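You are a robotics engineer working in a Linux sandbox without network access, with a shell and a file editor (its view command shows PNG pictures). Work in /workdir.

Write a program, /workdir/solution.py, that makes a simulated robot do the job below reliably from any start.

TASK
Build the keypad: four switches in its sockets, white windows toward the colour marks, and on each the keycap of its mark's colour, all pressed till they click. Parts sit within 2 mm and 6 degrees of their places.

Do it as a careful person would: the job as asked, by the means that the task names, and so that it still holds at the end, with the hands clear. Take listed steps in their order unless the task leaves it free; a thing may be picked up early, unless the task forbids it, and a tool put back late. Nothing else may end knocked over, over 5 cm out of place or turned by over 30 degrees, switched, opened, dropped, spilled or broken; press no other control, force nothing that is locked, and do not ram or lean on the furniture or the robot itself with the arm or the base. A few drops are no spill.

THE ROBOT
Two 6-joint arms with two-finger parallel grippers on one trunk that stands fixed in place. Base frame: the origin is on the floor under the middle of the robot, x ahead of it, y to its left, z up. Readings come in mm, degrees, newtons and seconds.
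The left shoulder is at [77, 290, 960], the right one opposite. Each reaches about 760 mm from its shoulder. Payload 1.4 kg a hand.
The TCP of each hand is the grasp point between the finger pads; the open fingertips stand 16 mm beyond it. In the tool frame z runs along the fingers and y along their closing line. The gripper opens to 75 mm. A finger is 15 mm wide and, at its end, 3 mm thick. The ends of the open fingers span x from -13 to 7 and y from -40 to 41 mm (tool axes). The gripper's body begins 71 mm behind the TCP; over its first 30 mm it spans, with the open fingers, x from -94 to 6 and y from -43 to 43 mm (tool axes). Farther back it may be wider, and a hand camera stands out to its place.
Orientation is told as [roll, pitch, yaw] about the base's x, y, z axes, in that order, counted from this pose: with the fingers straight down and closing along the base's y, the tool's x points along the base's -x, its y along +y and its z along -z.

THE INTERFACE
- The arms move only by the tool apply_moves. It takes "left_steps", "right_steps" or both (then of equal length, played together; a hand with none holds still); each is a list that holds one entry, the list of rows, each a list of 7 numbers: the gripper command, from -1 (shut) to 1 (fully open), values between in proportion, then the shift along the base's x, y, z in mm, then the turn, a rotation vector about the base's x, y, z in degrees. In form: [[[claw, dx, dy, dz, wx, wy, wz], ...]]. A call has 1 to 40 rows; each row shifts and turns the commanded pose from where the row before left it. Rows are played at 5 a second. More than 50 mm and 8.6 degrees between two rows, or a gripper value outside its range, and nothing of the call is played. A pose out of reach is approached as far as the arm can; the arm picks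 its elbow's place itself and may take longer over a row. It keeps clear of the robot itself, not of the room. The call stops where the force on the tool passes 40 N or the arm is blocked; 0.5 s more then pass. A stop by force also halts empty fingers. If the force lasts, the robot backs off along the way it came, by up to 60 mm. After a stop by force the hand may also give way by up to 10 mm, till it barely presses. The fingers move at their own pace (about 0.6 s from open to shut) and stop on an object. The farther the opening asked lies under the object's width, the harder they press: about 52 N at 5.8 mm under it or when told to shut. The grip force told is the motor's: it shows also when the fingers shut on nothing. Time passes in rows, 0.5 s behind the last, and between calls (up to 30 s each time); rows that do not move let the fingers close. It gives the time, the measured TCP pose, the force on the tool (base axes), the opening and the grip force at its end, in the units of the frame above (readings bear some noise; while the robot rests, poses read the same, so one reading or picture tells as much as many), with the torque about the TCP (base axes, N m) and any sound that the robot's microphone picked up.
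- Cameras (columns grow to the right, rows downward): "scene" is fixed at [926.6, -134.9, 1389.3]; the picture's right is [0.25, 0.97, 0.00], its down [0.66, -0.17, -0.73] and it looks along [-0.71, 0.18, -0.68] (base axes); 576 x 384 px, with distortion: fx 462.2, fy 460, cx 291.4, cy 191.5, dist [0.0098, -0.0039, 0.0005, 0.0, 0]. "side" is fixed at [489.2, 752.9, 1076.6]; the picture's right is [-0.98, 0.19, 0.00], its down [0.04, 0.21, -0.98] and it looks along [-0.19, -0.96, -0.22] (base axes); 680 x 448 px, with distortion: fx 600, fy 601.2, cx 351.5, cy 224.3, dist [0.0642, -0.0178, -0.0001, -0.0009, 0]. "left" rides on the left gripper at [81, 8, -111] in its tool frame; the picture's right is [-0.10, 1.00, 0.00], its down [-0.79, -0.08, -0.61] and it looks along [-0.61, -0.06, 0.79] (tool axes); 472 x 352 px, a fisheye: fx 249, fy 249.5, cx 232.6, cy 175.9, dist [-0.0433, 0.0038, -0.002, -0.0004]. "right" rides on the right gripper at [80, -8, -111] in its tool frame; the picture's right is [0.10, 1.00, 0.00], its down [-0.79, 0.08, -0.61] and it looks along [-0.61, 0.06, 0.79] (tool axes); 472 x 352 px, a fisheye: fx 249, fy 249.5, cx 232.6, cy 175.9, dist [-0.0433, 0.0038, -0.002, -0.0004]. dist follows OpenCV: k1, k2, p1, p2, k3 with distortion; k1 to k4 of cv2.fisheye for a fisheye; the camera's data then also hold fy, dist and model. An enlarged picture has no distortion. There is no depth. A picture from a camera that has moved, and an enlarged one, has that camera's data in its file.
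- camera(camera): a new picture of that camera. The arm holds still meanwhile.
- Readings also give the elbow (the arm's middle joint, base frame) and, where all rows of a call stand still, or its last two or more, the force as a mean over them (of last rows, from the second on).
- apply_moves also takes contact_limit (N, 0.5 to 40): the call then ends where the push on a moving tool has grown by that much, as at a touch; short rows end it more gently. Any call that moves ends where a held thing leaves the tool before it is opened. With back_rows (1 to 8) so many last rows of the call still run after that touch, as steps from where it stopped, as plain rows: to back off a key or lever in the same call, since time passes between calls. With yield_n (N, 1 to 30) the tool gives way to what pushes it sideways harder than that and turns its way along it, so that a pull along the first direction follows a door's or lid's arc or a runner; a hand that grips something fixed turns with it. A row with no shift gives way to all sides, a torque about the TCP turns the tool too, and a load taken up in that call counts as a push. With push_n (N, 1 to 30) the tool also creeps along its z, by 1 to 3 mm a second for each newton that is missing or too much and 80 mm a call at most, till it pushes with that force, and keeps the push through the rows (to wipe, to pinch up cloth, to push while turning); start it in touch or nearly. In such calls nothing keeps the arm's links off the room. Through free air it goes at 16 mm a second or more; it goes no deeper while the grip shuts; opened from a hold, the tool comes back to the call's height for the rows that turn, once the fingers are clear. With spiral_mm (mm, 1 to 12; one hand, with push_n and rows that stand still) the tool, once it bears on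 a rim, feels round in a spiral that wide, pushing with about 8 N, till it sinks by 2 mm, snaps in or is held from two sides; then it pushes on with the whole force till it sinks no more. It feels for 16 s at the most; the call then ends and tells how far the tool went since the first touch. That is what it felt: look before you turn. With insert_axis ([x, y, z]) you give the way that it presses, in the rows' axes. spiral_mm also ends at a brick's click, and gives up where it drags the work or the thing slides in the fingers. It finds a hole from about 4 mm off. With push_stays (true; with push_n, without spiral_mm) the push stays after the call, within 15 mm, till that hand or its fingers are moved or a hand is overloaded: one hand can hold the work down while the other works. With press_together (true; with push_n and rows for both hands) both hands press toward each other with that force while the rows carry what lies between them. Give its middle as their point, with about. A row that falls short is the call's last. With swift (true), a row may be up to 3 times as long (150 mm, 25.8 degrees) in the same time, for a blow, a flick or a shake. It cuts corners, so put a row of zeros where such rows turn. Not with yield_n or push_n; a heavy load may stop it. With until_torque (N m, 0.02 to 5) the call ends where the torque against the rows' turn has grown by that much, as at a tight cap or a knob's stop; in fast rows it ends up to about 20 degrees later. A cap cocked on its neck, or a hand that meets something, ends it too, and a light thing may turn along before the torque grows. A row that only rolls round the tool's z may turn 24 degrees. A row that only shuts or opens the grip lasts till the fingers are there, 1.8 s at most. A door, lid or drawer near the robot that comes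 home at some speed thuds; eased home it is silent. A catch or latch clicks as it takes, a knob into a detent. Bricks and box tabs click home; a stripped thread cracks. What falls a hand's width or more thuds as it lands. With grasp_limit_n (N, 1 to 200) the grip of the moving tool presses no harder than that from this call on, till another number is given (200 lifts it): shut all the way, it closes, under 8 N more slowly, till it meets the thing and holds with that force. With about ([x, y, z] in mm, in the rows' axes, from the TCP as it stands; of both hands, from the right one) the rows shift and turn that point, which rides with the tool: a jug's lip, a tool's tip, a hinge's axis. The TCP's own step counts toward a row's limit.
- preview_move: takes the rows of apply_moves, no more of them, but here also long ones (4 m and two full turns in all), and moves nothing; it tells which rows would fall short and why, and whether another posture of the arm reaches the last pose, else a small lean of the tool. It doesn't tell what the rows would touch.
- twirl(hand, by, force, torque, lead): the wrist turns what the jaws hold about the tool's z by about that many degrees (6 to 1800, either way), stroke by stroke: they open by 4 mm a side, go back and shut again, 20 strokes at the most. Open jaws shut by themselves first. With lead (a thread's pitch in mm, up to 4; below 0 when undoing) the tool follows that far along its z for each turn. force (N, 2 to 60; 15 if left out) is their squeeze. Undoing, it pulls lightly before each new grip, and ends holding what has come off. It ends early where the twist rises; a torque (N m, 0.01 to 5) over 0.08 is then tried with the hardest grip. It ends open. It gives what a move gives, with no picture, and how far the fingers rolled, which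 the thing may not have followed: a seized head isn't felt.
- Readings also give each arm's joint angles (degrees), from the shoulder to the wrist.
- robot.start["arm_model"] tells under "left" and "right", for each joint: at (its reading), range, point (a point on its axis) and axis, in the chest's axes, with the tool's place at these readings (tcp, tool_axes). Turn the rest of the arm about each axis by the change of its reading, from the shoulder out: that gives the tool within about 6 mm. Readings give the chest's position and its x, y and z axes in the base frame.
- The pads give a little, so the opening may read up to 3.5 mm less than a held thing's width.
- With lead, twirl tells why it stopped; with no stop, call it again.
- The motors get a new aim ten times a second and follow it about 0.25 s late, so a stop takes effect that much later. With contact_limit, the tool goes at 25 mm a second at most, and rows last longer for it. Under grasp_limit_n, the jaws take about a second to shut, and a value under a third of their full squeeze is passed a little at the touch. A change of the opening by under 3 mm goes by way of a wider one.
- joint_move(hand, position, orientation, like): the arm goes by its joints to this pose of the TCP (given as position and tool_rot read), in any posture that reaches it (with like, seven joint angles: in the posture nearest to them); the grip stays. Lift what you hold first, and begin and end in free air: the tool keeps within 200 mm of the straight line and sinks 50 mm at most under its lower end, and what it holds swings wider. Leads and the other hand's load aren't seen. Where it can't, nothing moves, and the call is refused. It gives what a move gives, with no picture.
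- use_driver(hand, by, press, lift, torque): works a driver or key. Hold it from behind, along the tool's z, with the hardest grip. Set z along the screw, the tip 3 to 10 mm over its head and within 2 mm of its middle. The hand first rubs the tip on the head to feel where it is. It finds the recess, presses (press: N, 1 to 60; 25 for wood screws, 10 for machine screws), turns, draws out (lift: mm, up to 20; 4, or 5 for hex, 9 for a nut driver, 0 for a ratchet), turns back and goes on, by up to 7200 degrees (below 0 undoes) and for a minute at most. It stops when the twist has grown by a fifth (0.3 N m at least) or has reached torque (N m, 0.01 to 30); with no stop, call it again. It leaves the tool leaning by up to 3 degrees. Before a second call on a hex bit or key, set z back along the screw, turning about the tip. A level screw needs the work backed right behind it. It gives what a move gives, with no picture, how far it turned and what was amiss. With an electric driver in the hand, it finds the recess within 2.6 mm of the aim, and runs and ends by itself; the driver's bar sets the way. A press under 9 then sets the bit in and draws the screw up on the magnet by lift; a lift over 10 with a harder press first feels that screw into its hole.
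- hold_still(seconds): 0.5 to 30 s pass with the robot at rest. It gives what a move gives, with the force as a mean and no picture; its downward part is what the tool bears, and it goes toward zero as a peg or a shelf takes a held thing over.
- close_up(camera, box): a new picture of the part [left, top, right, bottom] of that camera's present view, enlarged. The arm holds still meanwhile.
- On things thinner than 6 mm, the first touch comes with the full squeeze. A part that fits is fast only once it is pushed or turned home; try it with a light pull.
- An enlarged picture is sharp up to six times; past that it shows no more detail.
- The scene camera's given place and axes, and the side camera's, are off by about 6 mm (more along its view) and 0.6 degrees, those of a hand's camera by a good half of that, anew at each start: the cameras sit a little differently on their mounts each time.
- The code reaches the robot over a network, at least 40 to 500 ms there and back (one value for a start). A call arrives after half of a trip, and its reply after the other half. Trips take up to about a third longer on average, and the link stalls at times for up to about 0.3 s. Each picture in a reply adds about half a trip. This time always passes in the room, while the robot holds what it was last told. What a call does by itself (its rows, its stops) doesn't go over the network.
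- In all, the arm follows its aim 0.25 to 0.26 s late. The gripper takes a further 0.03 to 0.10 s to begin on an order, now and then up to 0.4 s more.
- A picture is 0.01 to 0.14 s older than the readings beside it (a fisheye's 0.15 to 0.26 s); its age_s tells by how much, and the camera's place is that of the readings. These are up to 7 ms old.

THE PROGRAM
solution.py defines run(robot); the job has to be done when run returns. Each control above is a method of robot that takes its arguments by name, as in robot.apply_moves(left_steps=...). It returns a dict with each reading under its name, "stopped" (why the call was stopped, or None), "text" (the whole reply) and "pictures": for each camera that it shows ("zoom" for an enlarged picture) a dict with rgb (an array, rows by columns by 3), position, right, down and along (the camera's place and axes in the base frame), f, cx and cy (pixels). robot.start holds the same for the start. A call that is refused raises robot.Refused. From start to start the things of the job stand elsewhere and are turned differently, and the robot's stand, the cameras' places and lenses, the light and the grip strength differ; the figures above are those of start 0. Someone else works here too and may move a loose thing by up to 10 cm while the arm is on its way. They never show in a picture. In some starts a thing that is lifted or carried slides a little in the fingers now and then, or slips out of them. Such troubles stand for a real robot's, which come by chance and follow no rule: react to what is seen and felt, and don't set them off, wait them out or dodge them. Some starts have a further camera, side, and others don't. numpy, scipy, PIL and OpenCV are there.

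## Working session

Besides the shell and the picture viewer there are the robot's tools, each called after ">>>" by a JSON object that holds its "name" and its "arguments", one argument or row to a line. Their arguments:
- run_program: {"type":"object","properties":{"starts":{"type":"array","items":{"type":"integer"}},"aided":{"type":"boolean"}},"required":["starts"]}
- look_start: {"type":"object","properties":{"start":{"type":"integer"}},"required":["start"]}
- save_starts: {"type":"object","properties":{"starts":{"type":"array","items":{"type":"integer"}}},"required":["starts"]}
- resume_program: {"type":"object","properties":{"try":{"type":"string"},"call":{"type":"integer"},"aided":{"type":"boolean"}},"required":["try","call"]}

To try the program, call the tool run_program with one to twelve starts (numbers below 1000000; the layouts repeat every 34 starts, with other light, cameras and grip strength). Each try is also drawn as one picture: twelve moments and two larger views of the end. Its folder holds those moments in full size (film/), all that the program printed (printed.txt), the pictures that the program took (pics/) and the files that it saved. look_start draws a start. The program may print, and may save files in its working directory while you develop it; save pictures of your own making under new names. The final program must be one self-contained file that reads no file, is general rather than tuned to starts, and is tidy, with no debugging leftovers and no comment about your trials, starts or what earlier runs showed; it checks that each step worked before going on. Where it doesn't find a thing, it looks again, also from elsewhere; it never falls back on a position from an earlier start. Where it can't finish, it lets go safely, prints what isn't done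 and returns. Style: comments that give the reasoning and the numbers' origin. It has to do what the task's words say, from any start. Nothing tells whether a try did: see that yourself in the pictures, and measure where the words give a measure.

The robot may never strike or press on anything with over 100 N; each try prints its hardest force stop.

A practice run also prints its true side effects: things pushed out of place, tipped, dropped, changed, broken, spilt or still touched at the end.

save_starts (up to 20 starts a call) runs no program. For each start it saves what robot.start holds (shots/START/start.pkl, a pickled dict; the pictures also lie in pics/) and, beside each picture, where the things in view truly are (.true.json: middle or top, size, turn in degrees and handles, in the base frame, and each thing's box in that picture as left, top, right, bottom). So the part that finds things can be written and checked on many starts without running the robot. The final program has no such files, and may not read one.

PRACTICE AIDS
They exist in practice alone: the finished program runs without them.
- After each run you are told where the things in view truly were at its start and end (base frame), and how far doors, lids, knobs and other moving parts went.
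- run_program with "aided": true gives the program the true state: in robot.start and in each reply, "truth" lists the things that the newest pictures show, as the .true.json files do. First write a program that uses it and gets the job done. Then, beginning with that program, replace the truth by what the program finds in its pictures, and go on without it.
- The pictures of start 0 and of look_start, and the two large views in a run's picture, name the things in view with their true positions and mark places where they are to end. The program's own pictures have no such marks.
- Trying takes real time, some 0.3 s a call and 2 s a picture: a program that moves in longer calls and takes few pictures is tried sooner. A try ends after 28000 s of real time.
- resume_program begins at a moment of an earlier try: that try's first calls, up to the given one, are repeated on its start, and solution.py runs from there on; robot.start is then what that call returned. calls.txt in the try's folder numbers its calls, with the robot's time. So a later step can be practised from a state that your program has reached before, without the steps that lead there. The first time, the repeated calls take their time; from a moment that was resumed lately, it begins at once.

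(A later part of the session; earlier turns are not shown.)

```bash
cd /workdir; cat src/3_picture.py
```

```text
# --------------------------------------------------------------------------------- pictures
# Colours are given as multiples of the table's RGB in the same picture, which takes out the
# exposure and the colour cast.
COLOURS = {
    "table": (1, 1, 1), "case": (0.82, 0.95, 1), "socket": (0.15, 0.28, 0.19), "housing": (0.2, 0.2, 0.21),
    "window": (1.07, 1.27, 1.33), "stem": (0.78, 0.41, 0.12), "finger": (0.34, 0.38, 0.4),
    "yellow": (1.13, 1.08, 0.23), "blue": (0.26, 0.56, 1.08), "red": (0.91, 0.31, 0.29), "green": (0.27, 0.82, 0.47),
}
TABLE_TINT = np.array([0.22, -0.15])  # log(R/G) and log(B/G) of the pink top, as a first guess


def colour_features(rgb):
    """Brightness and two tints, each in units of its spread over a shaded surface."""
    logs = np.log(np.asarray(rgb, np.float32) + 0.08)
    red, green, blue = np.moveaxis(logs, -1, 0)
    return np.stack([logs.mean(-1) / 0.35, (red - green) / 0.17, (blue - green) / 0.2], -1)


def mismatch(features, colour):
    return np.log1p(((features - colour_features(COLOURS[colour])) ** 2).sum(-1) / 3)


def edge_filter(inside, outside):
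    """RGB weights that step by 1 across the edge between two colours, and how plain that edge is."""
    a, b = np.array(COLOURS[inside]), np.array(COLOURS[outside])
    weights = a - b
    if outside in ("table", "case") and inside in HUES + ("case",):
        weights = a - b * (a @ b) / (b @ b)  # blind to shadows on the ground beside the thing
    strength = weights @ (a - b)
    return np.r_[weights / strength, min(1, 2 * np.sqrt(strength))]


@dataclass
class Fit:
    pose: np.ndarray
    share: float        # of the visible outline, the part that lies on an edge of the picture
    spread: np.ndarray  # covariance of the pose, as a step for nudge()


class Picture:
    """An enlarged picture, which has no distortion, taken from a known pose."""

    def __init__(self, data, pose, fingers, tint):
        self.pose, self.fingers = pose, fingers
        self.to_camera = inv(pose)
        self.focal, self.centre = data["f"], np.array([data["cx"], data["cy"]])
        rgb = cv2.GaussianBlur(data["rgb"].astype(np.float32), (0, 0), 0.7)
        self.size = np.array(rgb.shape[1::-1])
        samples = cv2.blur(rgb, (6, 6))[::6, ::6].reshape(-1, 3) + 1
        samples = samples[samples[:, 1] > 0.4 * np.percentile(samples[:, 1], 90)]
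        tints = np.log(samples[:, [0, 2]] / samples[:, [1]])
        for _ in range(3):  # the grey case lies 0.15 from the table's tint, so half of that parts them
            distance = norm(tints - tint, axis=1)
            on_table = distance <= max(0.08, np.percentile(distance, 2))
            tint = np.median(tints[on_table], axis=0)
        self.tint = tint
        self.image = rgb / (np.median(samples[on_table, 1]) * np.exp([tint[0], 0, tint[1]])).astype(np.float32)

    def project(self, points):
        local = apply(self.to_camera, points)
        return local[..., :2] / np.maximum(local[..., 2:], 1) * self.focal + self.centre

    def shows(self, pixels, border=6):
        return ((pixels > border) & (pixels < self.size - 1 - border)).all(-1)

    def sample(self, pixels):
        return cv2.remap(self.image, pixels.astype(np.float32), None, cv2.INTER_LINEAR, borderMode=cv2.BORDER_REPLICATE)

    def cast(self, scene, pixels):
        """For each pixel, the index of the nearest (solid, pose) of the scene there, or -1."""
        rays = np.c_[(pixels - self.centre) / self.focal, np.ones(len(pixels))]
        nearest, which = np.full(len(rays), np.inf), np.full(len(rays), -1)
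        for index, (solid, pose) in enumerate(scene):
            corners = self.project(apply(pose, solid.points))
            near = np.flatnonzero(((pixels >= corners.min(0)) & (pixels <= corners.max(0))).all(1))
            if len(near):
                local = self.to_camera @ pose
                normals = solid.planes[:, :3] @ local[:3, :3].T
                slope = rays[near] @ normals.T
                depth = (normals @ place(local) - solid.planes[:, 3]) / np.where(slope == 0, 1e-9, slope)
                enter, leave = np.where(slope < 0, depth, 0).max(1), np.where(slope >= 0, depth, np.inf).min(1)
                hit = (enter < leave) & (enter < nearest[near])
                nearest[near[hit]], which[near[hit]] = enter[hit], index
        return which

    def labels(self, scene, pixels):
        """The colour that the scene should show at each pixel."""
        names = np.array([solid.colour for solid, _ in scene] + ["table"])
        return names[self.cast(scene, pixels.reshape(-1, 2))].reshape(pixels.shape[:-1])

    def outline(self, solids, pose, others):
        """Points 3 px apart where a solid should meet another colour, their normals, and the filters."""
        scene = placed(solids, pose) + self.fingers + list(others)
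        points, normals, owners = [], [], []
        for index, solid in enumerate(solids):
            corners = apply(pose, solid.points)
            pixels = self.project(corners)
            first = cv2.convexHull(pixels.astype(np.float32), returnPoints=False)[:, 0]
            second = np.roll(first, -1)
            sides = pixels[second] - pixels[first]
            lengths = norm(sides, axis=1) + 1e-9
            ends = np.r_[0, np.cumsum(lengths)]
            along = np.arange(1.5, min(ends[-1], 4000), 3)
            side = np.searchsorted(ends, along) - 1
            part = ((along - ends[side]) / lengths[side])[:, None]
            on_side = corners[first[side]] * (1 - part) + corners[second[side]] * part
            # Blur rounds sharp corners off, so the 2 px next to them are left out.
            sharp = (np.roll(sides, 1, 0) * sides).sum(1) < 0.6 * lengths * np.roll(lengths, 1)
            keep = ~(sharp[side] & (along - ends[side] < 2) | np.roll(sharp, -1)[side] & (ends[side + 1] - along < 2))
            if solid.colour == "socket":  # the far rim has the pale inner wall under it and shows no clean edge
                outward = np.cross(corners[second[side]] - corners[first[side]], pose[:3, 2])
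                outward *= np.sign((outward * (on_side - corners.mean(0))).sum(1, keepdims=True))
                sight = place(self.pose) - on_side
                keep &= (outward * sight).sum(1) > -0.03 * norm(outward, axis=1) * sight[:, 2]
            points.append(on_side[keep])
            normals.append((sides[side, ::-1] * [1, -1] / lengths[side, None])[keep])
            owners.append(np.full(keep.sum(), index))
        points, normals, owners = map(np.concatenate, (points, normals, owners))
        pixels = self.project(points)
        probes = pixels + normals * np.array([-0.3, -2.5, 0.7, 3])[:, None, None]
        hits = self.cast(scene, probes.reshape(-1, 2)).reshape(4, -1)
        inside, deep, outside, far = np.array([solid.colour for solid, _ in scene] + ["table"])[hits]
        clean = ((hits[0] == owners) & (deep == inside) & (outside != inside) & (far == outside)
                 & (inside != "hidden") & (outside != "hidden") & self.shows(pixels))
        pairs = list(zip(inside[clean], outside[clean]))
        filters = {pair: edge_filter(*pair) for pair in set(pairs)}
        return points[clean], normals[clean], np.array([filters[pair] for pair in pairs])

    def edges(self, pixels, normals, filters, reach):
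        """How far along each normal the picture's edge lies, and a weight from 0 to 1."""
        offsets = np.arange(-reach - 3, reach + 3.01, 0.5)
        lines = pixels[:, None] + normals[:, None] * offsets[:, None]
        sideways = (normals[:, ::-1] * [1, -1])[:, None]
        profiles = sum(self.sample(lines + k * sideways) for k in (-1, 0, 1)) / 3
        steps = -2 * gaussian_filter1d((profiles * filters[:, None, :3]).sum(-1), 1.6, axis=1, order=1)[:, 5:-5]
        offsets, rows = offsets[5:-5], np.arange(len(pixels))
        best = (steps * np.exp(-0.5 * (offsets / reach) ** 2))[:, 1:-1].argmax(1) + 1
        for _ in range(2):  # climb to the true peak, which the preference for near edges has shifted
            climb = (steps[rows, best + 1] > steps[rows, best]) * 1 - (steps[rows, best - 1] > steps[rows, best])
            best = np.clip(best + climb, 1, len(offsets) - 2)
        before, peak, after = (steps[rows, best + k] for k in (-1, 0, 1))
        between = np.clip(0.5 * (before - after) / np.minimum(before - 2 * peak + after, -1e-6), -1, 1)
        weights = np.clip(peak / 0.12, 0, 1) ** 2 * (peak >= np.maximum(before, after))
        return offsets[best] + 0.5 * between, weights

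    def fit(self, solids, expected, slack, others=(), start=None, axes=None, reaches=(8, 6, 4, 3, 2, 2)):
        """Lay the solids' outline on the picture's edges.

        slack is how far the pose may plausibly lie from the expected one: three shifts and
        three turns, along the axes of the pose `axes` or else the base's.
        """
        frame = np.kron(np.eye(2), np.eye(3) if axes is None else axes[:3, :3])
        stiffness = frame @ np.diag(1 / np.square(slack)) @ frame.T
        pose = expected if start is None else start
        for reach in reaches:
            points, normals, filters = self.outline(solids, pose, others)
            if len(points) < 20:
                return Fit(pose, 0, inv(stiffness))
            offsets, weights = self.edges(self.project(points), normals, filters, reach)
            local = apply(self.to_camera, points)
            per_mm = np.c_[normals, -(normals * local[:, :2]).sum(1) / local[:, 2]] * self.focal / local[:, 2:]
            per_mm = per_mm @ self.to_camera[:3, :3]
            slopes = np.c_[per_mm, np.radians(np.cross(points - place(pose), per_mm))]
            step, strain = np.zeros(6), stiffness @ gap(expected, pose)
            for _ in range(5):  # least squares that ever less heed the points which disagree
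                misses = offsets - slopes @ step
                heed = weights * filters[:, 3] / (1 + (4 * misses / reach) ** 2) / (reach / 2) ** 2
                information = slopes.T * heed @ slopes + stiffness
                step = np.linalg.solve(information, slopes.T @ (heed * offsets) - strain)
            pose = nudge(pose, step)
        on_edge = (abs(offsets - slopes @ step) < 1.2) & (weights > 0.15)
        return Fit(pose, np.average(on_edge, weights=filters[:, 3]), inv(information))

    def slide(self, solids, poses, reach, others=()):
        """Slide each pose across the view, by up to reach, to where its colours suit the picture best.

        Returns (score, pose) pairs, the best first. The score is what a pixel of the thing gains
        on average over being taken for background: about 1 for the thing, under 0 for bare table.
        """
        per_mm = self.focal / apply(self.to_camera, [place(poses[0])])[0, 2]
        cell = int(np.clip(per_mm / 2, 2, 5))  # pixels are pooled to about half a millimetre
        columns, rows = self.size // cell

        def grid(low, high):
            return (np.stack(np.meshgrid(*map(np.arange, low, high)), -1) + 0.5) * cell - 0.5

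        pooled = cv2.resize(self.image[:rows * cell, :columns * cell], (columns, rows), interpolation=cv2.INTER_AREA)
        features = colour_features(pooled)
        behind = self.labels(self.fingers + list(others), grid((0, 0), (columns, rows)))
        free = ~np.isin(behind, ("finger", "hidden"))
        background = np.minimum(mismatch(features, "table"), 1.2)
        for colour in set(np.unique(behind[free])) - {"table"}:
            background = np.where(behind == colour, np.minimum(background, mismatch(features, colour)), background)
        cells = int(reach * per_mm / cell)
        border = cells + 60
        gains = {colour: np.pad((background - mismatch(features, colour)) * free, border)
                 for colour in {solid.colour for solid in solids} - {"hidden"}}
        found = []
        for pose in poses:
            pixels = self.project(apply(pose, np.vstack([solid.points for solid in solids]))) // cell
            low, high = (np.clip(edge, -60, [columns + 59, rows + 59]).astype(int) for edge in (pixels.min(0), pixels.max(0)))
            labels = self.labels(placed(solids, pose), grid(low, high + 1))
            (left, top), (right, bottom) = low + border - cells, high + border + cells + 1
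            scores = sum(cv2.matchTemplate(gain[top:bottom, left:right].astype(np.float32),
                                           (labels == colour).astype(np.float32), cv2.TM_CCORR)
                         for colour, gain in gains.items())
            _, score, _, corner = cv2.minMaxLoc(scores)
            across = self.pose[:3, :2] @ (np.array(corner) - cells) * cell / per_mm
            found.append((score / max(1, np.isin(labels, list(gains)).sum()), shift(*across) @ pose))
        return sorted(found, key=lambda pair: -pair[0])
```

```bash
cd /workdir; cat src/4_arm.py
```

```text
# ------------------------------------------------------------------------------------- arms

class Kinematics:
    """One arm's six joints, from robot.start["arm_model"]."""

    # From the same model: where the wrist's two last axes cross in the hand's frame, the links
    # from the base axis outward, and the elbow's reading when the arm is straight.
    WRIST = np.array([44.2, 0, 182.2])
    SHOULDER_OUT, UPPER_ARM, FOREARM, WRIST_LINK, STRAIGHT = 20, 263.9, 252.2, 74, 13.74

    def __init__(self, start, name):
        model, chest = start["arm_model"][name], np.array(start["chest position"])
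        moving = [0, 1, 3, 4, 5, 6]  # the third reading belongs to no joint
        self.side = 1 if name == "left" else -1
        self.rest, self.limits = np.array(model["at"])[moving], np.array(model["range"])[moving]
        self.points, self.axes = np.array(model["point"])[moving] + chest, np.array(model["axis"])[moving]
        self.foot = np.r_[self.points[0, :2], self.points[1, 2]]
        tool = shift(*(model["tcp"] + chest))
        tool[:3, :3] = Rotation.from_matrix(np.transpose(model["tool_axes"])).as_matrix()
        self.rest_pose = tool @ inv(TOOL_IN_HAND)

    def chain(self, angles):
        """The joints' axes, points on them, and the hand's pose at these joint angles."""
        pose, axes, points = np.eye(4), [], []
        for axis, point, angle in zip(self.axes, self.points, angles - self.rest):
            axes.append(pose[:3, :3] @ axis)
            points.append(apply(pose, [point])[0])
            pose = pose @ shift(*point) @ turn(*axis * angle) @ shift(*-point)
        return np.array(axes), np.array(points), pose @ self.rest_pose

    def angles(self, poses):
        """Joint angles, elbow up, for a pose or a stack of poses; the arm is straight for those too far."""
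        x, y, z = np.moveaxis(poses[..., :3, :3] @ self.WRIST + place(poses) - self.foot, -1, 0)
        azimuth = np.arctan2(y, x)
        cos, sin = np.cos(azimuth)[..., None], np.sin(azimuth)[..., None]
        out = cos * poses[..., 0, :3] + sin * poses[..., 1, :3]
        across = cos * poses[..., 1, :3] - sin * poses[..., 0, :3]
        up = poses[..., 2, :3]
        lean, sway = np.arctan2(-out[..., 2], up[..., 2]), np.arcsin(np.clip(-across[..., 2], -1, 1))
        roll = np.arctan2(np.cos(sway) * across[..., 0] + np.sin(sway) * (np.cos(lean) * up[..., 0] - np.sin(lean) * out[..., 0]),
                          np.cos(lean) * out[..., 0] + np.sin(lean) * up[..., 0])
        radius = np.hypot(x, y) - self.SHOULDER_OUT - self.WRIST_LINK * np.sin(lean)
        height = z + self.WRIST_LINK * np.cos(lean)
        a, b, span = self.UPPER_ARM, self.FOREARM, np.hypot(radius, height)
        bend = np.arccos(np.clip((span ** 2 - a * a - b * b) / (2 * a * b), -1, 1))
        shoulder = np.degrees(np.arctan2(radius, height) - np.arctan2(b * np.sin(bend), a + b * np.cos(bend)))
        elbow = np.degrees(bend) + self.STRAIGHT
        return np.stack([-self.side * np.degrees(azimuth), shoulder, elbow, 180 - np.degrees(lean) - shoulder - elbow,
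                         90 + self.side * np.degrees(sway), self.side * np.degrees(roll)], -1)

    def margin(self, poses):
        """Degrees left to the nearest joint limit. A nearly straight elbow counts as one."""
        angles = self.angles(poses)
        room = np.minimum(angles - self.limits[:, 0], self.limits[:, 1] - angles).min(-1)
        return np.minimum(room, (angles[..., 2] - self.STRAIGHT - 14) / 2)

    def error_slopes(self, pose):
        """How the hand's true pose (a step for nudge) changes with each term of Calibration."""
        axes, points, _ = self.chain(self.angles(pose))
        # Rough masses (kg) with their places, each borne by the joints up to the given one.
        masses = [(1.2, points[1:3].mean(0), 1), (0.9, points[2:4].mean(0), 2), (0.4, points[4], 3),
                  (0.9, apply(pose, [[35, 0, 116]])[0], 5)]
        torques = np.array([sum(axes[j] @ np.cross(at - points[j], [0, 0, -9.81e-3 * kg])
                                for kg, at, last in masses if j <= last) for j in range(6)])

        def about(axes, points):
            return np.c_[np.radians(np.cross(axes, place(pose) - points)), axes]

        joints = about(axes, points)
        return np.vstack([joints, (joints * torques[:, None])[1:5], about(np.eye(3)[:2], points[0]),
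                          np.eye(3, 6), np.kron(np.eye(2), pose[:3, :3].T)]).T


class Calibration:
    """A Kalman filter for how far the hands truly lie from their readings, fed by views of the case.

    Each arm has 21 terms: 6 joint offsets, 4 joints' sag (degrees per N m), its base's tilt (2) and
    shift (3), and a shift and turn of the hand (6). The last 4 terms are the case's x, y, z and heading.
    Means and spreads were fitted to views of the case from many postures.
    """

    MEAN = [0] * 6 + [0.01, 0.14, 0.38, 0.65] + [0, -0.66, 0, 0, -2.5] + [0] * 6
    SPREAD = [0.7, 0.7, 0.7, 2, 1.2, 2.5] + [0.08, 0.12, 0.25, 0.3] + [0.6, 0.6, 5, 2.5, 2] + [0.5] * 3 + [0.35] * 3
    NOISE = [0.8, 0.8, 0.6, 0.25, 0.25, 0.2]  # what these terms leave unexplained in one view
    TERMS = {"left": slice(0, 21), "right": slice(21, 42)}
    FIRST_HEIGHT = 750  # a work bench's usual height; the first views of the case put it right

    def __init__(self):
        self.state = np.r_[self.MEAN, self.MEAN, 0, 0, self.FIRST_HEIGHT + CASE_HEIGHT, 0]
        self.spread = np.diag(np.r_[self.SPREAD, self.SPREAD, 500, 500, 15, 180] ** 2)

    @property
    def table(self):
        return self.state[-2] - CASE_HEIGHT

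    def error(self, arm, reading):
        return arm.joints.error_slopes(reading) @ self.state[self.TERMS[arm.name]]

    def loosen_case(self, millimetres):
        """The case may have slid or turned on the table."""
        self.spread[[-4, -3, -1], [-4, -3, -1]] += millimetres ** 2

    def learn(self, arm, seen):
        """Take in a Fit of the case, made with the hand's pose as believed so far."""
        case = shift(*self.state[-4:-1]) @ turn(z=self.state[-1])
        surprise = gap(case, seen.pose)
        surprise[3:] = *gap(turn(z=heading(seen.pose)), seen.pose)[3:5], (heading(seen.pose) - self.state[-1] + 180) % 360 - 180
        hand = arm.joints.error_slopes(arm.reading)
        lever = np.radians(np.cross(hand[3:].T, place(seen.pose) - place(arm.pose))).T
        slopes = np.zeros((6, len(self.state)))
        slopes[:, self.TERMS[arm.name]] = -np.vstack([hand[:3] + lever, hand[3:]])
        slopes[[0, 1, 2, 5], [-4, -3, -2, -1]] = 1
        noise = np.diag(np.square(self.NOISE)) + seen.spread
        if surprise @ inv(slopes @ self.spread @ slopes.T + noise) @ surprise > 30:  # far beyond chance for 6 numbers
            self.loosen_case(100)
        gain = self.spread @ slopes.T @ inv(slopes @ self.spread @ slopes.T + noise)
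        self.state += gain @ surprise
        self.spread -= gain @ slopes @ self.spread


class Arm:
    """Moves one hand and takes its pictures. `reading` is the hand's pose as read, `pose` as believed."""

    # The hand's lowest corners at any pitch: fingertips, gripper body and camera.
    CORNERS = np.array([[-6, 0, 0], [6, 0, 0], [94, 43, 87], [94, -43, 87], [-100, 25, 116], [-100, -25, 116]])
    CRUISE = 50  # over the table: clears the finished keypad (34 mm) with a switch hanging from the fingers
    GRIP = 25    # newtons: half the full squeeze, and more than it takes to push a part home

    def __init__(self, robot, name, calibration):
        self.robot, self.name, self.calibration = robot, name, calibration
        self.joints = Kinematics(robot.start, name)
        self.lens = robot.start["pictures"][name]
        self.tint = TABLE_TINT
        self.claw, self.clicks = 1.0, 0
        self.take(robot.start)
        camera = shift(*self.lens["position"])
        camera[:3, :3] = Rotation.from_matrix(np.transpose([self.lens[key] for key in ("right", "down", "along")])).as_matrix()
        self.given_mount = self.mount = inv(self.reading) @ camera

    def take(self, reply):
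        self.reply = reply
        self.clicks += any(word in str(reply.get("heard")) for word in ("snap", "click"))
        self.opening = reply[self.name + "_opening"]
        self.force = np.array(reply[self.name + "_ft_force"])
        self.reading = shift(*reply[self.name + "_position"])
        self.reading[:3, :3] = Rotation.from_euler("xyz", reply[self.name + "_tool_rot"], degrees=True).as_matrix()
        self.reading = self.reading @ shift(z=-16)

    @property
    def pose(self):
        return nudge(self.reading, self.calibration.error(self, self.reading))

    def reading_for(self, pose):
        reading = pose
        for _ in range(3):
            reading = nudge(pose, -self.calibration.error(self, reading))
        return reading

    def play(self, readings, stride=30, rest=1, **options):
        """Run through poses, given as readings and counted from the present one."""
        rows, tool = [], self.reading @ TOOL_IN_HAND
        for reading in readings:
            step = gap(tool, reading @ TOOL_IN_HAND)
            count = int(np.ceil(max(norm(step[:3]) / stride, norm(step[3:]) / 8, 1)))
            rows += [[self.claw, *map(float, step / count)]] * count
            tool = reading @ TOOL_IN_HAND
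        rows += [[self.claw, 0, 0, 0, 0, 0, 0]] * rest
        for first in range(0, len(rows), 40):
            self.take(self.robot.apply_moves(**{self.name + "_steps": [rows[first:first + 40]]}, **options))
            if self.reply["stopped"]:
                raise Setback(f"the {self.name} arm stopped: {self.reply['stopped']}")

    def set_opening(self, millimetres):
        self.claw = min(1.0, millimetres / 37.5 - 1)
        self.play([], rest=3 if millimetres else 6, grasp_limit_n=self.GRIP)

    def stroke(self, pose):
        """A short, slow, straight move, and time to come to rest for a picture.

        The joints stick and slip: a stroke ends about 0.5 mm off by chance, and trimming
        that by tiny steps makes it worse. So corrections are only made along with a stroke.
        """
        self.play([self.reading_for(pose)], stride=3, rest=3)

    def rise(self, millimetres, stride=6, rest=1):
        """Shift the aim straight up or down. In touch, each mm of it presses with about 1 N."""
        self.play([shift(z=millimetres) @ self.reading], stride, rest)

    def travel(self, pose):
        """Go up, across and down. The hand turns as its joints do, so the wrist never winds the wrong way."""
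        floor = self.calibration.table + self.CRUISE
        ends = np.array([self.reading_for(shift(z=max(0, floor - self.lowest(end))) @ end) for end in (self.pose, pose)])
        first, last = self.joints.angles(ends)
        path = []
        for angles in np.linspace(first, last, int(abs(last - first).max() / 6) + 3)[1:-1]:
            while self.lowest(self.joints.chain(angles)[2]) < self.lowest(ends).min() - 2:
                angles += [0, -0.3, 0, 0.3 * (angles[3] < 85), 0, 0]  # raise the shoulder, keep the hand's lean
            path.append(self.joints.chain(angles)[2])
        # A straight line stays over the table, where a part that slips out can be had again.
        straight = np.array(path)
        place(straight)[:] = np.linspace(*place(ends), len(path) + 2)[1:-1]
        if self.joints.margin(straight).min() > 0 and self.lowest(straight).min() > self.lowest(ends).min() - 5:
            path = list(straight)
        self.play([ends[0], *path, ends[1]], stride=20)
        goal = self.reading_for(pose)
        self.play([goal], stride=6, rest=3)
        if norm(place(goal) - place(self.reading)) > 8:
            raise Setback(f"the {self.name} arm fell short of where it was sent")

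    def park(self):
        self.travel(shift(290, 320 * self.joints.side, self.calibration.table + 210))

    def lowest(self, poses):
        return apply(poses, self.CORNERS)[..., 2].min(-1)

    def strain(self, poses):
        """A cost that grows near the joints' limits, and is infinite past them or at the robot's own stand."""
        margin = self.joints.margin(poses)
        fit = (margin > 2) & (apply(poses, self.CORNERS)[..., 0].min(-1) > 150)
        return np.where(fit, np.maximum(0, 12 - margin) / 4, np.inf)

    def viewpoint(self, target, distance, swing=0):
        """The easiest pose with the target in full view, from about that far and from that far round; or None."""
        bearing = np.degrees(np.arctan2(*(target - self.joints.foot)[1::-1]))
        choices = np.array(list(product(range(-90, 91, 15), range(-5, 41, 5), (1, 1.15, 1.3, 1.6, 2))))
        sight = np.array([0.34, 0, -0.94])  # 20 degrees off the fingers' line; they hide what lies past 32
        poses = np.array([shift(*target) @ turn(z=bearing + yaw) @ turn(y=-pitch)
                          @ shift(*-place(self.mount) - sight * distance * far) for yaw, pitch, far in choices])
        yaw, pitch, far = choices.T
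        costs = self.strain(poses) + ((yaw - swing) / 30) ** 2 + ((pitch - 5) / 20) ** 2 + 6 * (far - 1)
        costs[self.lowest(poses) < self.calibration.table + self.CRUISE - 5] = np.inf
        return poses[costs.argmin()] if np.isfinite(costs.min()) else None

    def look(self, points):
        """An enlarged picture that takes in these points, as far as the camera sees them."""
        lens, pose = self.lens, self.pose
        local = apply(inv(pose @ self.mount), points)
        matrix = np.array([[lens["f"], 0, lens["cx"]], [0, lens["fy"], lens["cy"]], [0, 0, 1]])
        rays = local[None, :, :2] / np.maximum(local[:, 2:], 1)
        pixels = cv2.fisheye.distortPoints(rays, matrix, np.array(lens["dist"], float))[0]
        size = np.array(lens["rgb"].shape[1::-1])
        low, high = np.clip(pixels.min(0), 0, size), np.clip(pixels.max(0), 0, size)
        half = np.clip((high - low).max() / 2, size[0] / 12, size[1] / 2)  # past six times nothing is gained
        middle = np.clip((low + high) / 2, half, size - half)
        box = [int(round(edge)) for edge in (*(middle - half), *(middle + half))]
        data = self.robot.close_up(camera=self.name, box=box)["pictures"]["zoom"]
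        return Picture(data, pose @ self.mount, placed(finger_shape(self.opening), pose), self.tint)

    def find_fingertips(self):
        """Measure where the camera truly sits on the hand, by the open fingertips before the table."""
        fingers, pose = finger_shape(self.opening), self.pose
        half = self.opening / 2 + 11
        picture = self.look(apply(pose, [[-6, -half, -6], [-6, half, -6], [-6, 0, 22]]))
        picture.fingers = []
        sight = place(pose) - place(picture.pose)  # the mount is least sure along this line
        starts = picture.slide(fingers, [shift(*sight * share) @ pose for share in np.linspace(-0.06, 0.06, 7)], 7)
        seen = max((picture.fit(fingers, pose, [5, 5, 5, 0.3, 0.3, 0.3], start=start) for _, start in starts[:4]),
                   key=lambda fit: fit.share)
        if seen.share > 0.75:
            self.mount = inv(seen.pose) @ picture.pose
        return seen.share > 0.75
```

```bash
cd /workdir; cat src/5_bench.py src/6_plan.py
```

```text
# ------------------------------------------------------------------------------------ bench

def disc(radius, hole=-1):
    """A kernel that averages over a disc or a ring; radii in cells."""
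    distance = np.hypot(*np.mgrid[-int(radius):int(radius) + 1, -int(radius):int(radius) + 1])
    kernel = ((distance <= radius) & (distance > hole)).astype(np.float32)
    return kernel / kernel.sum()


class Bench:
    """What is known to lie on the table, and a map of where it is bare."""

    CORNER, CELL, CELLS = np.array([140, -340]), 2, (320, 400)  # the map spans all that the arms reach

    def __init__(self, calibration):
        self.calibration = calibration
        self.case, self.marks, self.case_solids = None, None, []
        self.seated = []  # parts that are home, with poses in the case's frame
        self.loose = []
        self.footholds = []  # places where something has lain: the table is convex, so it spans them
        self.grid = self.CORNER + self.CELL * np.moveaxis(np.indices(self.CELLS), 0, -1)
        self.bare, self.clutter = np.zeros((2, *self.CELLS), bool)

    def cells(self, points):
        index = np.round((points[..., :2] - self.CORNER) / self.CELL).astype(int)
        return tuple(np.moveaxis(np.clip(index, 0, np.array(self.CELLS) - 1), -1, 0))

    def on_case(self, points, margin=0):
        local = (points[..., :2] - place(self.case)[:2]) @ self.case[:2, :2]
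        return (abs(local) < np.array([50, 24]) + margin).all(-1)

    def keypad(self):
        """The case with all that is home in it, as solids in the case's frame."""
        return self.case_solids + [Solid(solid.colour, apply(part.pose, solid.points))
                                   for part in self.seated for solid in part.kind.solids]

    def scene(self, without=None):
        things = [] if self.case is None else placed(self.keypad(), self.case)
        return things + [pair for part in self.loose if part is not without for pair in placed(part.kind.solids, part.pose)]

    def from_above(self, picture, height):
        """The picture laid out on the map at a height over the table: pixels, colours, and what is in view."""
        points = np.dstack([self.grid, np.full(self.CELLS, self.calibration.table + height)])
        pixels = picture.project(points)
        sight = place(picture.pose) - points
        visible = picture.shows(pixels, 1) & (sight[..., 2] > 0.35 * norm(sight, axis=-1))  # not too grazing
        visible[visible] = picture.cast(picture.fingers, pixels[visible]) < 0
        visible = cv2.erode(visible.astype(np.uint8), np.ones((3, 3))) > 0
        return pixels, colour_features(picture.sample(np.clip(pixels, -9, 2000))), visible

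    @staticmethod
    def classify(features, visible):
        names = np.array([name for name in COLOURS if name not in ("socket", "finger")])
        misfits = np.array([mismatch(features, name) for name in names])
        return np.where(visible & (misfits.min(0) < 1.3), names[misfits.argmin(0)], "")

    def chart(self, picture):
        """Note where the picture shows bare table, and where things that are not part of the job."""
        pixels, features, visible = self.from_above(picture, 0)
        bare = visible & (norm(features[..., 1:], axis=-1) < 0.75) & (features[..., 0] > -2.6)  # its tint, even in shadow
        bare = cv2.morphologyEx(bare.astype(np.uint8), cv2.MORPH_CLOSE, np.ones((3, 3))) > 0  # specks are no obstacles
        known = np.zeros(self.CELLS, np.uint8)
        known[visible] = picture.cast(self.scene(), pixels[visible]) >= 0
        known = cv2.dilate(known, np.ones((5, 5))) > 0
        self.bare |= bare
        self.clutter = (self.clutter | visible & ~known) & ~self.bare
        return bare, visible

    def heights(self, without):
        """A map of how high things stand. Other things' heights aren't known; 14 mm is a middling guess."""
        heights = 14.0 * self.clutter
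        heights[self.on_case(self.grid, 1)] = CASE_HEIGHT
        for part in [Part(part.kind, self.case @ part.pose) for part in self.seated] + self.loose:
            if part is not without:
                near = norm(self.grid - place(part.pose)[:2], axis=-1) < 0.65 * part.kind.width
                top = apply(part.pose, part.kind.points)[:, 2].max() - self.calibration.table
                heights[near] = np.maximum(heights[near], top)
        return heights

    def free_spots(self, part):
        """Up to 20 places between the part and the case where it can be put down."""
        free = self.bare | (norm(self.grid - place(part.pose)[:2], axis=-1) < 24) & ~self.clutter
        room = cv2.distanceTransform((free & (self.heights(part) == 0)).astype(np.uint8), cv2.DIST_L2, 3) * self.CELL
        hull = cv2.convexHull(np.array(self.footholds, np.float32))
        spots = np.array([spot for spot in self.grid[::10, ::10].reshape(-1, 2) if room[self.cells(spot)] > 20
                          and cv2.pointPolygonTest(hull, spot.astype(float).tolist(), False) >= 0]).reshape(-1, 2)
        detour = norm(spots - place(part.pose)[:2], axis=1) + norm(spots - place(self.case)[:2], axis=1)
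        return spots[np.argsort(detour - 8 * np.minimum(room[self.cells(spots)], 36))[:20]]

    def spot_case(self, picture):
        """The likeliest pose of the case: four coloured marks in a row, parted by grey, with the sockets beside."""
        _, features, visible = self.from_above(picture, CASE_HEIGHT)
        labels = self.classify(features, visible)

        def share(*colours):
            return cv2.blur(np.isin(labels, colours).astype(np.float32), (3, 3))

        grey, filled = share("case", "window", "table"), share("housing", "stem", *HUES)
        marks = [share(hue) for hue in self.marks] if self.marks else [share(*HUES)] * 4
        groups = [[(mark, x, MARK_Y) for mark, x in zip(marks, KEY_X)],
                  [(filled, x, SOCKET_Y) for x in KEY_X],
                  [(grey, x, MARK_Y) for x in (-41, -19, 0, 19, 41)]]
        best, pose = 0.25, None
        for angle in range(0, 360, 6):
            rotation = turn(z=angle)
            scores = np.prod([np.mean([np.roll(shares, -np.round(rotation[:2, :2] @ [x, y] / self.CELL).astype(int), (0, 1))
                                       for shares, x, y in group], axis=0) for group in groups], axis=0)
            if scores.max() > best:
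                best = scores.max()
                pose = shift(*self.grid.reshape(-1, 2)[scores.argmax()], self.calibration.table + CASE_HEIGHT) @ rotation
        return pose

    def spot_parts(self, picture, kind):
        """Places where the picture shows a blot of a part's colour and size, the likeliest first."""
        pixels, features, visible = self.from_above(picture, 7)
        blots = np.isin(self.classify(features, visible), kind.colours)
        if blots.any():
            keypad = picture.labels(placed(self.keypad(), self.case), pixels[blots])
            blots[blots] = ~np.isin(keypad, kind.colours + ("socket",) * (kind is SWITCH))
        blots = blots.astype(np.float32)
        scores = cv2.filter2D(blots, -1, disc(8 / self.CELL)) - 2 * cv2.filter2D(blots, -1, disc(21 / self.CELL, 16 / self.CELL))
        places = []
        while scores.max() > 0.35 and len(places) < 6:
            places.append(self.grid.reshape(-1, 2)[scores.argmax()])
            scores[norm(self.grid - places[-1], axis=-1) < 16] = 0
        return places

    def identify(self, picture, kind, spot, reach, without=None):
        """The pose of a part of this kind that lies near the spot, upright or not; or None."""
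        floor = self.calibration.table + CASE_HEIGHT * self.on_case(spot)
        others = self.scene(without)
        best, pose = 0, None
        for tilts in (kind.rests[:1], kind.rests[1:]):
            rotations = [turn(z=yaw) @ turn(y=angle) @ turn(z=side) for angle in tilts for side in kind.sides
                         for yaw in range(0, 360 if angle % 180 else 90, 15)]
            guesses = picture.slide(kind.solids, [kind.resting(*spot, floor, rotation) for rotation in rotations], reach, others)
            for score, guess in guesses[:4 if pose is None and len(tilts) == 1 else 10]:
                lean = 1 if tilt(guess) < 1 else 4
                seen = picture.fit(kind.solids, guess, [5, 5, 4, lean, lean, 8], others)
                merit = seen.share + 0.5 * picture.slide(kind.solids, [seen.pose], 0, others)[0][0] - 0.04 * (lean > 1)
                if seen.share > 0.62 and merit > max(best, 0.85):
                    best, pose = merit, seen.pose
            if best > 1.15 and kind is SWITCH:  # plainly upright; a cap's outline is much the same on its back
                break
        return pose


# --------------------------------------------------------------------------------- planning
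# The wrists turn by less than a circle and the table's far side is reached only with the
# fingers pitched outward. So not every part can go straight from where it lies to its seat:
# some are put down once, turned, and a switch that lies on its side is righted in steps.

PITCHES = (-26, 46)  # beyond these the gripper's body or the camera comes within 20 mm of the table
HOVER = 30           # the fingertips then pass well over the top of any part
SLACK = 10           # how much wider than the part the fingers open
EXTRA_STEP = 6       # the cost of putting a part down on the way, in the units of effort()


@dataclass
class Step:
    cost: float
    part: Part
    arm: Arm
    grasp: np.ndarray   # the hand's pose in the part's frame
    target: np.ndarray  # where the part is to go
    key: int            # the socket that this is, or None for a place on the table


def pitch_of(poses):
    return np.degrees(np.arctan2(poses[..., 2, 0], poses[..., 2, 2]))


def fingertip(pitch, height):
    """The hand's pose with its fingertips' lowest edge at that height, on the z axis when it is pitched far."""
    forward = 5 * np.clip(pitch / 30, -1, 1)
    lowest = min(np.sin(np.radians(pitch)) * (np.array([-5.6, 6.2]) + forward))
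    return shift(z=height - lowest) @ turn(y=-pitch) @ shift(x=forward)


def grasps_for(part):
    """Grasps on two opposite sides; those far from upright serve only to right a part."""
    kind = part.kind
    upright = [fingertip(pitch, kind.tips) for pitch in range(PITCHES[0] + 1, PITCHES[1], 5)]
    lying = [shift(z=kind.middle) @ turn(y=-pitch) @ shift(z=-2 * (kind is SWITCH))
             for pitch in range(PITCHES[1] + 4, 360 + PITCHES[0], 5) if tilt(part.pose) > 15]
    return np.array([turn(z=side) @ grasp for side in (0, 90, 180, 270) for grasp in upright + lying])


def effort(arm, hands, bench, heights=None, opening=0):
    """A cost for working at each of these hand poses: for strain, for pitch, and for what is in the fingers' way."""
    pitch = pitch_of(hands)
    costs = np.full(pitch.shape, np.inf)
    usable = (abs(hands[..., 2, 1]) < 0.2) & (pitch > PITCHES[0] - 2) & (pitch < PITCHES[1] + 2)
    hands, pitch = hands[usable], pitch[usable]
    cost = np.maximum(arm.strain(hands), arm.strain(shift(z=HOVER) @ hands)) + (pitch / np.where(pitch > 0, 30, 15)) ** 2
    if heights is not None:
        probes = [(x, side * (opening / 2 + y), z) for z in (0, 6, 12, 20) for x in np.linspace(-6, 6 + z, 4)
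                  for y in (1, 4.5 + 0.18 * z) for side in (1, -1)]
        body = [(x, y, z) for x, z in ((-95, 116), (-70, 110), (50, 87), (94, 87)) for y in (-25, 0, 25)]
        reachable = np.isfinite(cost)
        points = apply(hands[reachable], probes + body) - [0, 0, bench.calibration.table]
        overlap = np.clip(heights[bench.cells(points)] - points[..., 2], 0, 6)
        cost[reachable] += overlap[:, :len(probes)].sum(1) / 6 + overlap[:, len(probes):].sum(1)
    costs[usable] = cost
    return costs


def stations(part, bench):
    """Poses in which the part could be put down on the table."""
    kind, up = part.kind, part.pose[2, :3]
    side = 90 * np.round(np.degrees(np.arctan2(up[1], -up[0])) / 90)  # turn(y=tilt) @ turn(z=side) lies as it does
    tilts = [angle for angle in kind.releases if angle < tilt(part.pose) + 10]
    rotations = [kind.resting(0, 0, bench.calibration.table, turn(z=yaw) @ turn(y=angle) @ turn(z=side))
                 for angle in tilts for yaw in range(0, 360, 15 if len(tilts) == 1 else 30)]
    return np.array([shift(*spot) @ rotation for spot in bench.free_spots(part) for rotation in rotations]).reshape(-1, 4, 4)


def plan(part, keys, arms, bench):
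    """The first step of the easiest way for the part into one of these keys, or None."""
    kind, grasps = part.kind, grasps_for(part)
    seats = [(key, bench.case @ shift(KEY_X[key], SOCKET_Y, kind.seat) @ turn(z=angle))
             for key in keys for angle in range(0, 360, 90 * len(kind.sides))]
    goals = np.array([pose for _, pose in seats])
    heights = bench.heights(part)

    def efforts(poses, heights):  # indexed by pose, arm and grasp
        return np.stack([effort(arm, poses[:, None] @ grasps, bench, heights, kind.width + SLACK) for arm in arms], 1)

    # Seating is the finest work, so it counts most. Only across the row is there room for the fingers.
    across = abs((goals[:, None] @ grasps)[..., :3, 1] @ bench.case[:3, 1]) > 0.9
    finish = np.where(across[:, None], 2.5 * efforts(goals, None), np.inf)
    begin = efforts(part.pose[None], heights)[0]
    targets, arrive = goals, finish
    if (begin + finish).min() > EXTRA_STEP:
        between = stations(part, bench)
        touch = efforts(between, heights)
        targets = np.concatenate([goals, between])
        for _ in range(4 if len(between) else 0):  # each round allows one more put-down
            onward = (touch + arrive.min(0)).min((1, 2))
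            arrive = np.concatenate([finish, touch + onward[:, None, None] + EXTRA_STEP])
    costs = begin + arrive
    target, arm, grasp = np.unravel_index(costs.argmin(), costs.shape)
    if np.isfinite(costs.min()):
        return Step(costs.min(), part, arms[arm], grasps[grasp], targets[target], seats[target][0] if target < len(seats) else None)
    return None
```

```bash
cd /workdir; cat src/7_job.py
```

```text
# -------------------------------------------------------------------------------------- job

def box_round(point, half, height=0):
    return point + np.array(list(product((-half, half), (-half, half), (-height, height))))


class Job:
    # Middles of wide views, each about 340 mm across, that together cover the arms' reach.
    VIEWS = ((430, 150), (280, 170), (590, 170), (430, -90), (280, -90), (590, -90))
    MORE_VIEWS = ((500, 320), (350, 330), (360, 30), (520, 30), (660, 40), (500, -220), (330, -220))
    SETBACKS = 25  # three for each part: past that, trying on is unlikely to help

    def __init__(self, robot):
        self.calibration = Calibration()
        self.arms = [Arm(robot, name, self.calibration) for name in ("left", "right")]
        self.bench = Bench(self.calibration)
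        self.out = list(self.arms)  # the arms that are not parked
        self.held = None            # the arm, the part in it, and the part's pose in the hand's frame

    def use(self, arm):
        for other in self.out:
            if other is not arm:
                other.park()
        self.out = [arm]
        return arm

    def wanted(self):
        """The kinds of part still to be seated, each with its socket."""
        done = [(part.kind, int(abs(KEY_X - part.pose[0, 3]).argmin())) for part in self.bench.seated]
        pairs = [(SWITCH, key) for key in range(4)] + [(CAPS[hue], key) for key, hue in enumerate(self.bench.marks)]
        return [pair for pair in pairs if pair not in done]

    # ---- finding things

    def wide_views(self, first=None):
        """Wide pictures of the table, each with its arm; later rounds look from other sides."""
        for swing, middles in ((0, self.VIEWS), (45, self.MORE_VIEWS + self.VIEWS), (-45, self.VIEWS)):
            for x, y in ([] if first is None else [first]) + list(middles):
                target = np.array([x, y, self.calibration.table])
                arm = self.arms[y < 30 and 1 or 0]
                pose = arm.viewpoint(target, 300, swing)
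                if pose is not None:
                    self.use(arm).travel(pose)
                    arm.set_opening(75)
                    picture = arm.look(box_round(target, 150))
                    arm.tint = picture.tint
                    yield arm, picture

    def see_case(self, arm, reach, key=None):
        """Measure the case afresh, where it lies within reach of its known place; a reach of 0 follows it closely."""
        bench, solids = self.bench, self.bench.keypad()
        if key is None:
            frame = apply(bench.case, ring(44 + reach / 2, 20 + reach / 2, 0))
        else:  # the key with its neighbours' marks, and the part above it
            frame = apply(bench.case, np.clip(ring(28, 20, 0, x=KEY_X[key], y=2), -44, 44))
            frame = np.vstack([frame, apply(bench.case, [[KEY_X[key], SOCKET_Y, 22]]), apply(arm.pose, ring(10, 10, 6))])
        picture = arm.look(frame)
        held = placed(self.held[1].kind.solids, arm.pose @ self.held[2]) if self.held else []
        if reach:
            start = picture.slide(solids[1:], [bench.case], reach, held)[0][1]
            seen = picture.fit(solids, bench.case, [10, 10, 10, 3, 3, 8], held, start, reaches=(16, 12, 8, 6, 4, 3, 2, 2))
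        else:
            seen = picture.fit(solids, bench.case, [2, 2, 1, 0.4, 0.4, 1], held, reaches=(16, 10, 6, 4, 3, 2, 2))
            if seen.share < 0.65:
                return self.see_case(arm, 10, key)
        if seen.share < 0.6:
            raise Setback("the case is not where it was")
        bench.case = seen.pose
        return picture, seen

    def calibrate(self, arm, seen):
        """Learn from a view of the case. That shifts the hand's believed pose, and the case's with it."""
        relative = inv(arm.pose) @ seen.pose
        self.calibration.learn(arm, seen)
        self.bench.case = arm.pose @ relative

    def find_case(self):
        bench = self.bench
        for arm, picture in self.wide_views(None if bench.case is None else place(bench.case)[:2]):
            guess = bench.spot_case(picture)
            if guess is None:
                continue
            marks = bench.marks
            if marks is None:
                patches = [apply(guess, ring(3, 2, 0, x=x, y=MARK_Y)) for x in KEY_X]
                features = colour_features(picture.sample(picture.project(np.array(patches))).mean(1))
                marks = [min(HUES, key=lambda hue: mismatch(feature, hue)) for feature in features]
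            if len(set(marks)) < 4:
                continue
            bench.case, bench.case_solids = guess, case_shape(marks)
            try:
                seen = self.see_case(arm, 8)[1]
            except Setback:
                continue
            self.calibration.loosen_case(100)
            self.calibrate(arm, seen)
            bench.marks = marks
            bench.footholds += list(apply(bench.case, ring(45, 20, 0))[:, :2])
            return
        raise Setback("the case is nowhere to be seen")

    def prepare(self, arm):
        """Get to know an arm: where its camera sits, and how it errs in several postures over the case."""
        for swing in (0, 50, -50):
            pose = arm.viewpoint(place(self.bench.case), 190, swing)
            if pose is not None:
                self.use(arm).travel(pose)
                arm.set_opening(50)
                if arm.mount is arm.given_mount:
                    arm.find_fingertips()
                self.calibrate(arm, self.see_case(arm, 25)[1])

    def survey(self, first=None):
        """Look over the table till all parts that are still wanted have been found."""
        bench = self.bench
        kinds = [kind for kind, _ in self.wanted()]

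        def missing():
            return [kind for kind in dict.fromkeys(kinds) if kinds.count(kind) > sum(part.kind is kind for part in bench.loose)]

        for arm, picture in self.wide_views(first):
            for kind in missing():
                for spot in bench.spot_parts(picture, kind):
                    if kind in missing() and not any(norm(place(part.pose)[:2] - spot) < 16 for part in bench.loose):
                        close = arm.look(box_round(np.r_[spot, self.calibration.table + 8], 22))
                        pose = bench.identify(close, kind, spot, 8)
                        if pose is not None and not any(norm(place(part.pose) - place(pose)) < 12 for part in bench.loose):
                            bench.loose.append(Part(kind, pose))
                            bench.footholds.append(place(pose)[:2])
            bench.chart(picture)
            if not missing():
                return
        print("Not found:", ", ".join(kind.name for kind in missing()))

    def see_part(self, arm, part, reach):
        """Measure a loose part afresh. If it is not there, it is struck from the list."""
        bench, solids = self.bench, part.kind.solids
        picture = arm.look(box_round(place(part.pose), 10 + reach, 6))
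        others = bench.scene(part)
        score, start = picture.slide(solids, [part.pose], reach, others)[0]
        lean = 0.6 if tilt(part.pose) < 5 else 3
        expected = part.pose if lean > 1 else shift(*place(part.pose)) @ turn(z=heading(part.pose))
        seen = picture.fit(solids, expected, [reach, reach, 1 + reach / 5, lean, lean, 4], others, start)
        pose = seen.pose if seen.share > 0.68 and score > 0.4 else bench.identify(picture, part.kind, place(part.pose)[:2], reach, part)
        if pose is None:
            bench.loose.remove(part)
            raise Setback(f"the {part.kind.name} is not where it was")
        part.pose = pose

    def see_held(self, picture, others=()):
        """Measure the held part's pose in the hand."""
        arm, part, hold = self.held
        solids, expected = part.kind.solids, arm.pose @ hold
        # The fingers hide too much of it to tell its distance well, so that is kept unless it has slid.
        seen = picture.fit(solids, expected, [0.7, 0.7, 0.15, 1, 1, 1], others, axes=picture.pose)
        if seen.share < 0.55 or norm(place(seen.pose) - place(expected)) > 1.2:
            swings = [arm.pose @ turn(y=angle) @ hold for angle in (0, -10, 10, -20, 20, -35, 35)]
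            fits = [picture.fit(solids, guess, [2, 2, 1.5, 5, 5, 5], others, axes=picture.pose)
                    for _, guess in picture.slide(solids, swings, 6, others)[:3]]
            seen = max(fits + [seen], key=lambda fit: fit.share)
        if seen.share < 0.45:
            raise Setback(f"the {part.kind.name} is not seen between the fingers")
        self.held = arm, part, inv(arm.pose) @ seen.pose
        return seen.pose

    # ---- handling parts

    def pick(self, step):
        arm, part, kind = self.use(step.arm), step.part, step.part.kind
        planned = part.pose
        arm.travel(shift(z=HOVER) @ planned @ step.grasp)
        arm.set_opening(kind.width + SLACK)
        self.see_part(arm, part, 14)
        change = gap(planned, part.pose)
        if norm(change[:2]) > 12 or norm(change[3:]) > 12:
            raise Setback(f"the {kind.name} lies otherwise than it did")
        arm.stroke(shift(z=14) @ part.pose @ step.grasp)
        self.see_part(arm, part, 4)
        miss = gap(arm.pose, part.pose @ step.grasp)
        for _ in range(4):
            arm.stroke(nudge(arm.pose, miss * [0.6, 0.6, 1, 0.6, 0.6, 0.6]))
            self.see_part(arm, part, 3)
            miss = gap(arm.pose, part.pose @ step.grasp)
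            if norm(miss[:2]) < 1.5 and abs(miss[2]) < 1.2:
                break
            arm.rise(12)
            miss[2] = 0.6 * miss[2] - 12
        else:
            raise Setback(f"the fingers do not get round the {kind.name}")
        arm.set_opening(0)
        if not kind.width - 3.5 < arm.opening < kind.width + 1:  # the pads give by up to 3.5 mm
            raise Setback(f"the fingers shut to {arm.opening:.1f} mm on the {kind.name}")
        # The pads have squared the part and brought it midway between them.
        hold = inv(arm.pose) @ part.pose
        hold[1, 3] = 0
        closing = hold[:3, abs(hold[1, :3]).argmax()]
        hold = nudge(hold, np.r_[0, 0, 0, np.degrees(np.cross(closing, [0, np.sign(closing[1]), 0]))])
        self.bench.loose.remove(part)
        self.held = arm, part, hold
        arm.rise(HOVER, rest=2)
        self.see_held(arm.look(box_round(place(arm.pose @ hold), 13, 6)), self.bench.scene())

    def let_go(self):
        arm, part, _ = self.held
        arm.set_opening(part.kind.width + SLACK - 3)
        self.held = None

    def put_down(self, target):
        arm, part, hold = self.held
        arm.travel(shift(z=HOVER) @ target @ inv(hold))
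        picture = arm.look(np.vstack([box_round(place(target), 28), box_round(place(arm.pose), 10)]))
        self.see_held(picture)
        hold = self.held[2]
        picture.fingers += placed(part.kind.solids, arm.pose @ hold)
        bare, visible = self.bench.chart(picture)
        near = norm(self.bench.grid - place(target)[:2], axis=-1) < 16
        if (near & visible & ~bare).sum() > 0.25 * near.sum():
            self.bench.bare[near] = False
            raise Setback("something lies where the part was to be put down")
        arm.stroke(shift(z=6) @ target @ inv(hold))
        # The table has taken the part when the hand no longer follows its aim downward.
        height, lag = place(arm.pose)[2], 0
        for sunk in range(2, 17, 2):
            arm.rise(-2)
            lag = sunk - (height - place(arm.pose)[2])
            if lag > 2.5 and sunk >= 6:
                break
        part.pose = shift(*place(arm.pose @ hold)[:2] - place(target)[:2]) @ target
        self.let_go()
        self.bench.loose.append(part)
        arm.rise(HOVER + lag, rest=2)
        self.see_part(arm, part, 14)

    def insert(self, step):
        """Lower the held part into its place and let go of it there."""
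        (arm, part, hold), bench, kind = self.held, self.bench, step.part.kind
        quarter = 90 * np.round((heading(step.target) - heading(bench.case)) / 90)
        seat = shift(KEY_X[step.key], SOCKET_Y, kind.seat) @ turn(z=quarter)
        clicks = arm.clicks

        def measure(reach):
            picture, seen = self.see_case(arm, reach, step.key)
            pose = self.see_held(picture, placed(bench.keypad(), bench.case))
            miss = gap(pose, bench.case @ seat)
            if reach:
                self.calibrate(arm, seen)
            return miss

        def lower(miss, height, gain):
            part_pose = nudge(arm.pose @ self.held[2], miss * [gain, gain, 1, 0.7, 0.7, 0.7] + [0, 0, height, 0, 0, 0])
            goal = part_pose @ inv(self.held[2])
            if arm.joints.margin(goal) < -1:
                raise Setback(f"the {kind.name} cannot be seated as it is held")
            arm.stroke(goal)

        rim = kind.rim - kind.seat
        arm.travel(bench.case @ shift(z=rim + 20) @ seat @ inv(hold))
        miss = measure(12)
        for _ in range(3):  # a large error is put right while still well above
            lower(miss, rim + 11, 1)
            miss = measure(0)
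            if norm(miss[:2]) < 2 and norm(miss[3:]) < 2:
                break
            arm.rise(9)
            miss[2] -= 9
        # Each stroke's miss is part chance, so only a share of it is made up in the next.
        lower(miss, rim + 3.5, 0.6)
        miss = measure(0)
        along = arm.pose[:3, 0] * [1, 1, 0]  # the camera judges distance least well, so later tries probe along it
        for probe in (0, 0, 0, 1, -1.5, 2, -2):
            lower(miss + np.r_[probe * along, 0, 0, 0] / 0.6, -2, 0.6 if probe or arm.clicks else 0.45)
            if arm.clicks > clicks:
                break
            miss = measure(0)
            if -miss[2] < rim - 1.3 and norm(miss[:2]) < 2.5:
                break
            pressed = 2 - miss[2]
            arm.rise(pressed + 10)
            miss[2] -= 10
        else:
            raise Setback(f"the {kind.name} does not go in")
        part.pose = bench.case @ seat
        self.let_go()
        bench.loose.append(part)
        self.calibration.loosen_case(2)
        self.press(arm, part, seat, step.key, clicks)

    def press(self, arm, part, seat, key, clicks):
        """Press a part that stands in its place with the shut fingertips till it clicks, and see that it is home."""
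        bench, kind = self.bench, part.kind
        top = kind.points[:, 2].max()
        hand = inv(bench.case) @ arm.pose
        finger = shift(*place(seat)) @ turn(z=heading(hand)) @ fingertip(np.clip(pitch_of(hand), 0, 45), top)

        def inspect():
            picture, _ = self.see_case(arm, 0, key)
            seen = picture.fit(kind.solids, bench.case @ shift(z=0.5) @ seat, [0.7, 0.7, 2, 2, 2, 3], bench.scene(part),
                               reaches=(12, 8, 6, 4, 3, 2, 2))
            part.pose = seen.pose
            error = gap(bench.case @ seat, seen.pose)
            return seen.share > 0.55 and norm(error[:2]) < 2 and norm(error[3:]) < 8, error[2]

        arm.rise(top + 18, rest=3)
        for limit in (20, 28, 34):  # newtons; the arm stops by itself at 40
            in_place, height = inspect()
            if arm.clicks > clicks:
                break
            if not in_place or height > kind.rim - kind.seat - 1:
                raise Setback(f"the {kind.name} does not stand right in its place")
            arm.set_opening(0)
            arm.stroke(bench.case @ shift(z=4) @ finger)
            idle, sunk = arm.force[2], 0
            while arm.clicks == clicks and arm.force[2] - idle < limit and sunk < 8 + 1.3 * limit:
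                arm.rise(-3, stride=3)
                sunk += 3
            arm.rise(sunk + 10)
            arm.set_opening(kind.width + SLACK)
        if arm.clicks == clicks:
            raise Setback(f"the {kind.name} does not click")
        bench.loose.remove(part)
        bench.seated.append(Part(kind, seat))

    # ---- the whole job

    def next_step(self):
        """The easiest step for any part whose turn it is: all switches come before the caps."""
        wanted = self.wanted()
        wanted = [pair for pair in wanted if pair[0] is SWITCH] or wanted
        steps = [plan(part, keys, self.arms, self.bench) for part in self.bench.loose
                 for keys in [[key for kind, key in wanted if kind is part.kind]] if keys]
        steps = [step for step in steps if step]
        if not steps:
            raise Setback("no part that is wanted lies within reach")
        return min(steps, key=lambda step: step.cost)

    def work(self):
        self.find_case()
        for arm in sorted(self.arms, key=lambda arm: arm not in self.out):
            self.prepare(arm)
        self.survey()
        while self.wanted():
            step = self.next_step()
            self.pick(step)
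            if step.key is None:
                self.put_down(step.target)
            else:
                self.insert(step)
        for arm in self.out:
            arm.park()


def run(robot):
    Job(robot).work()
```

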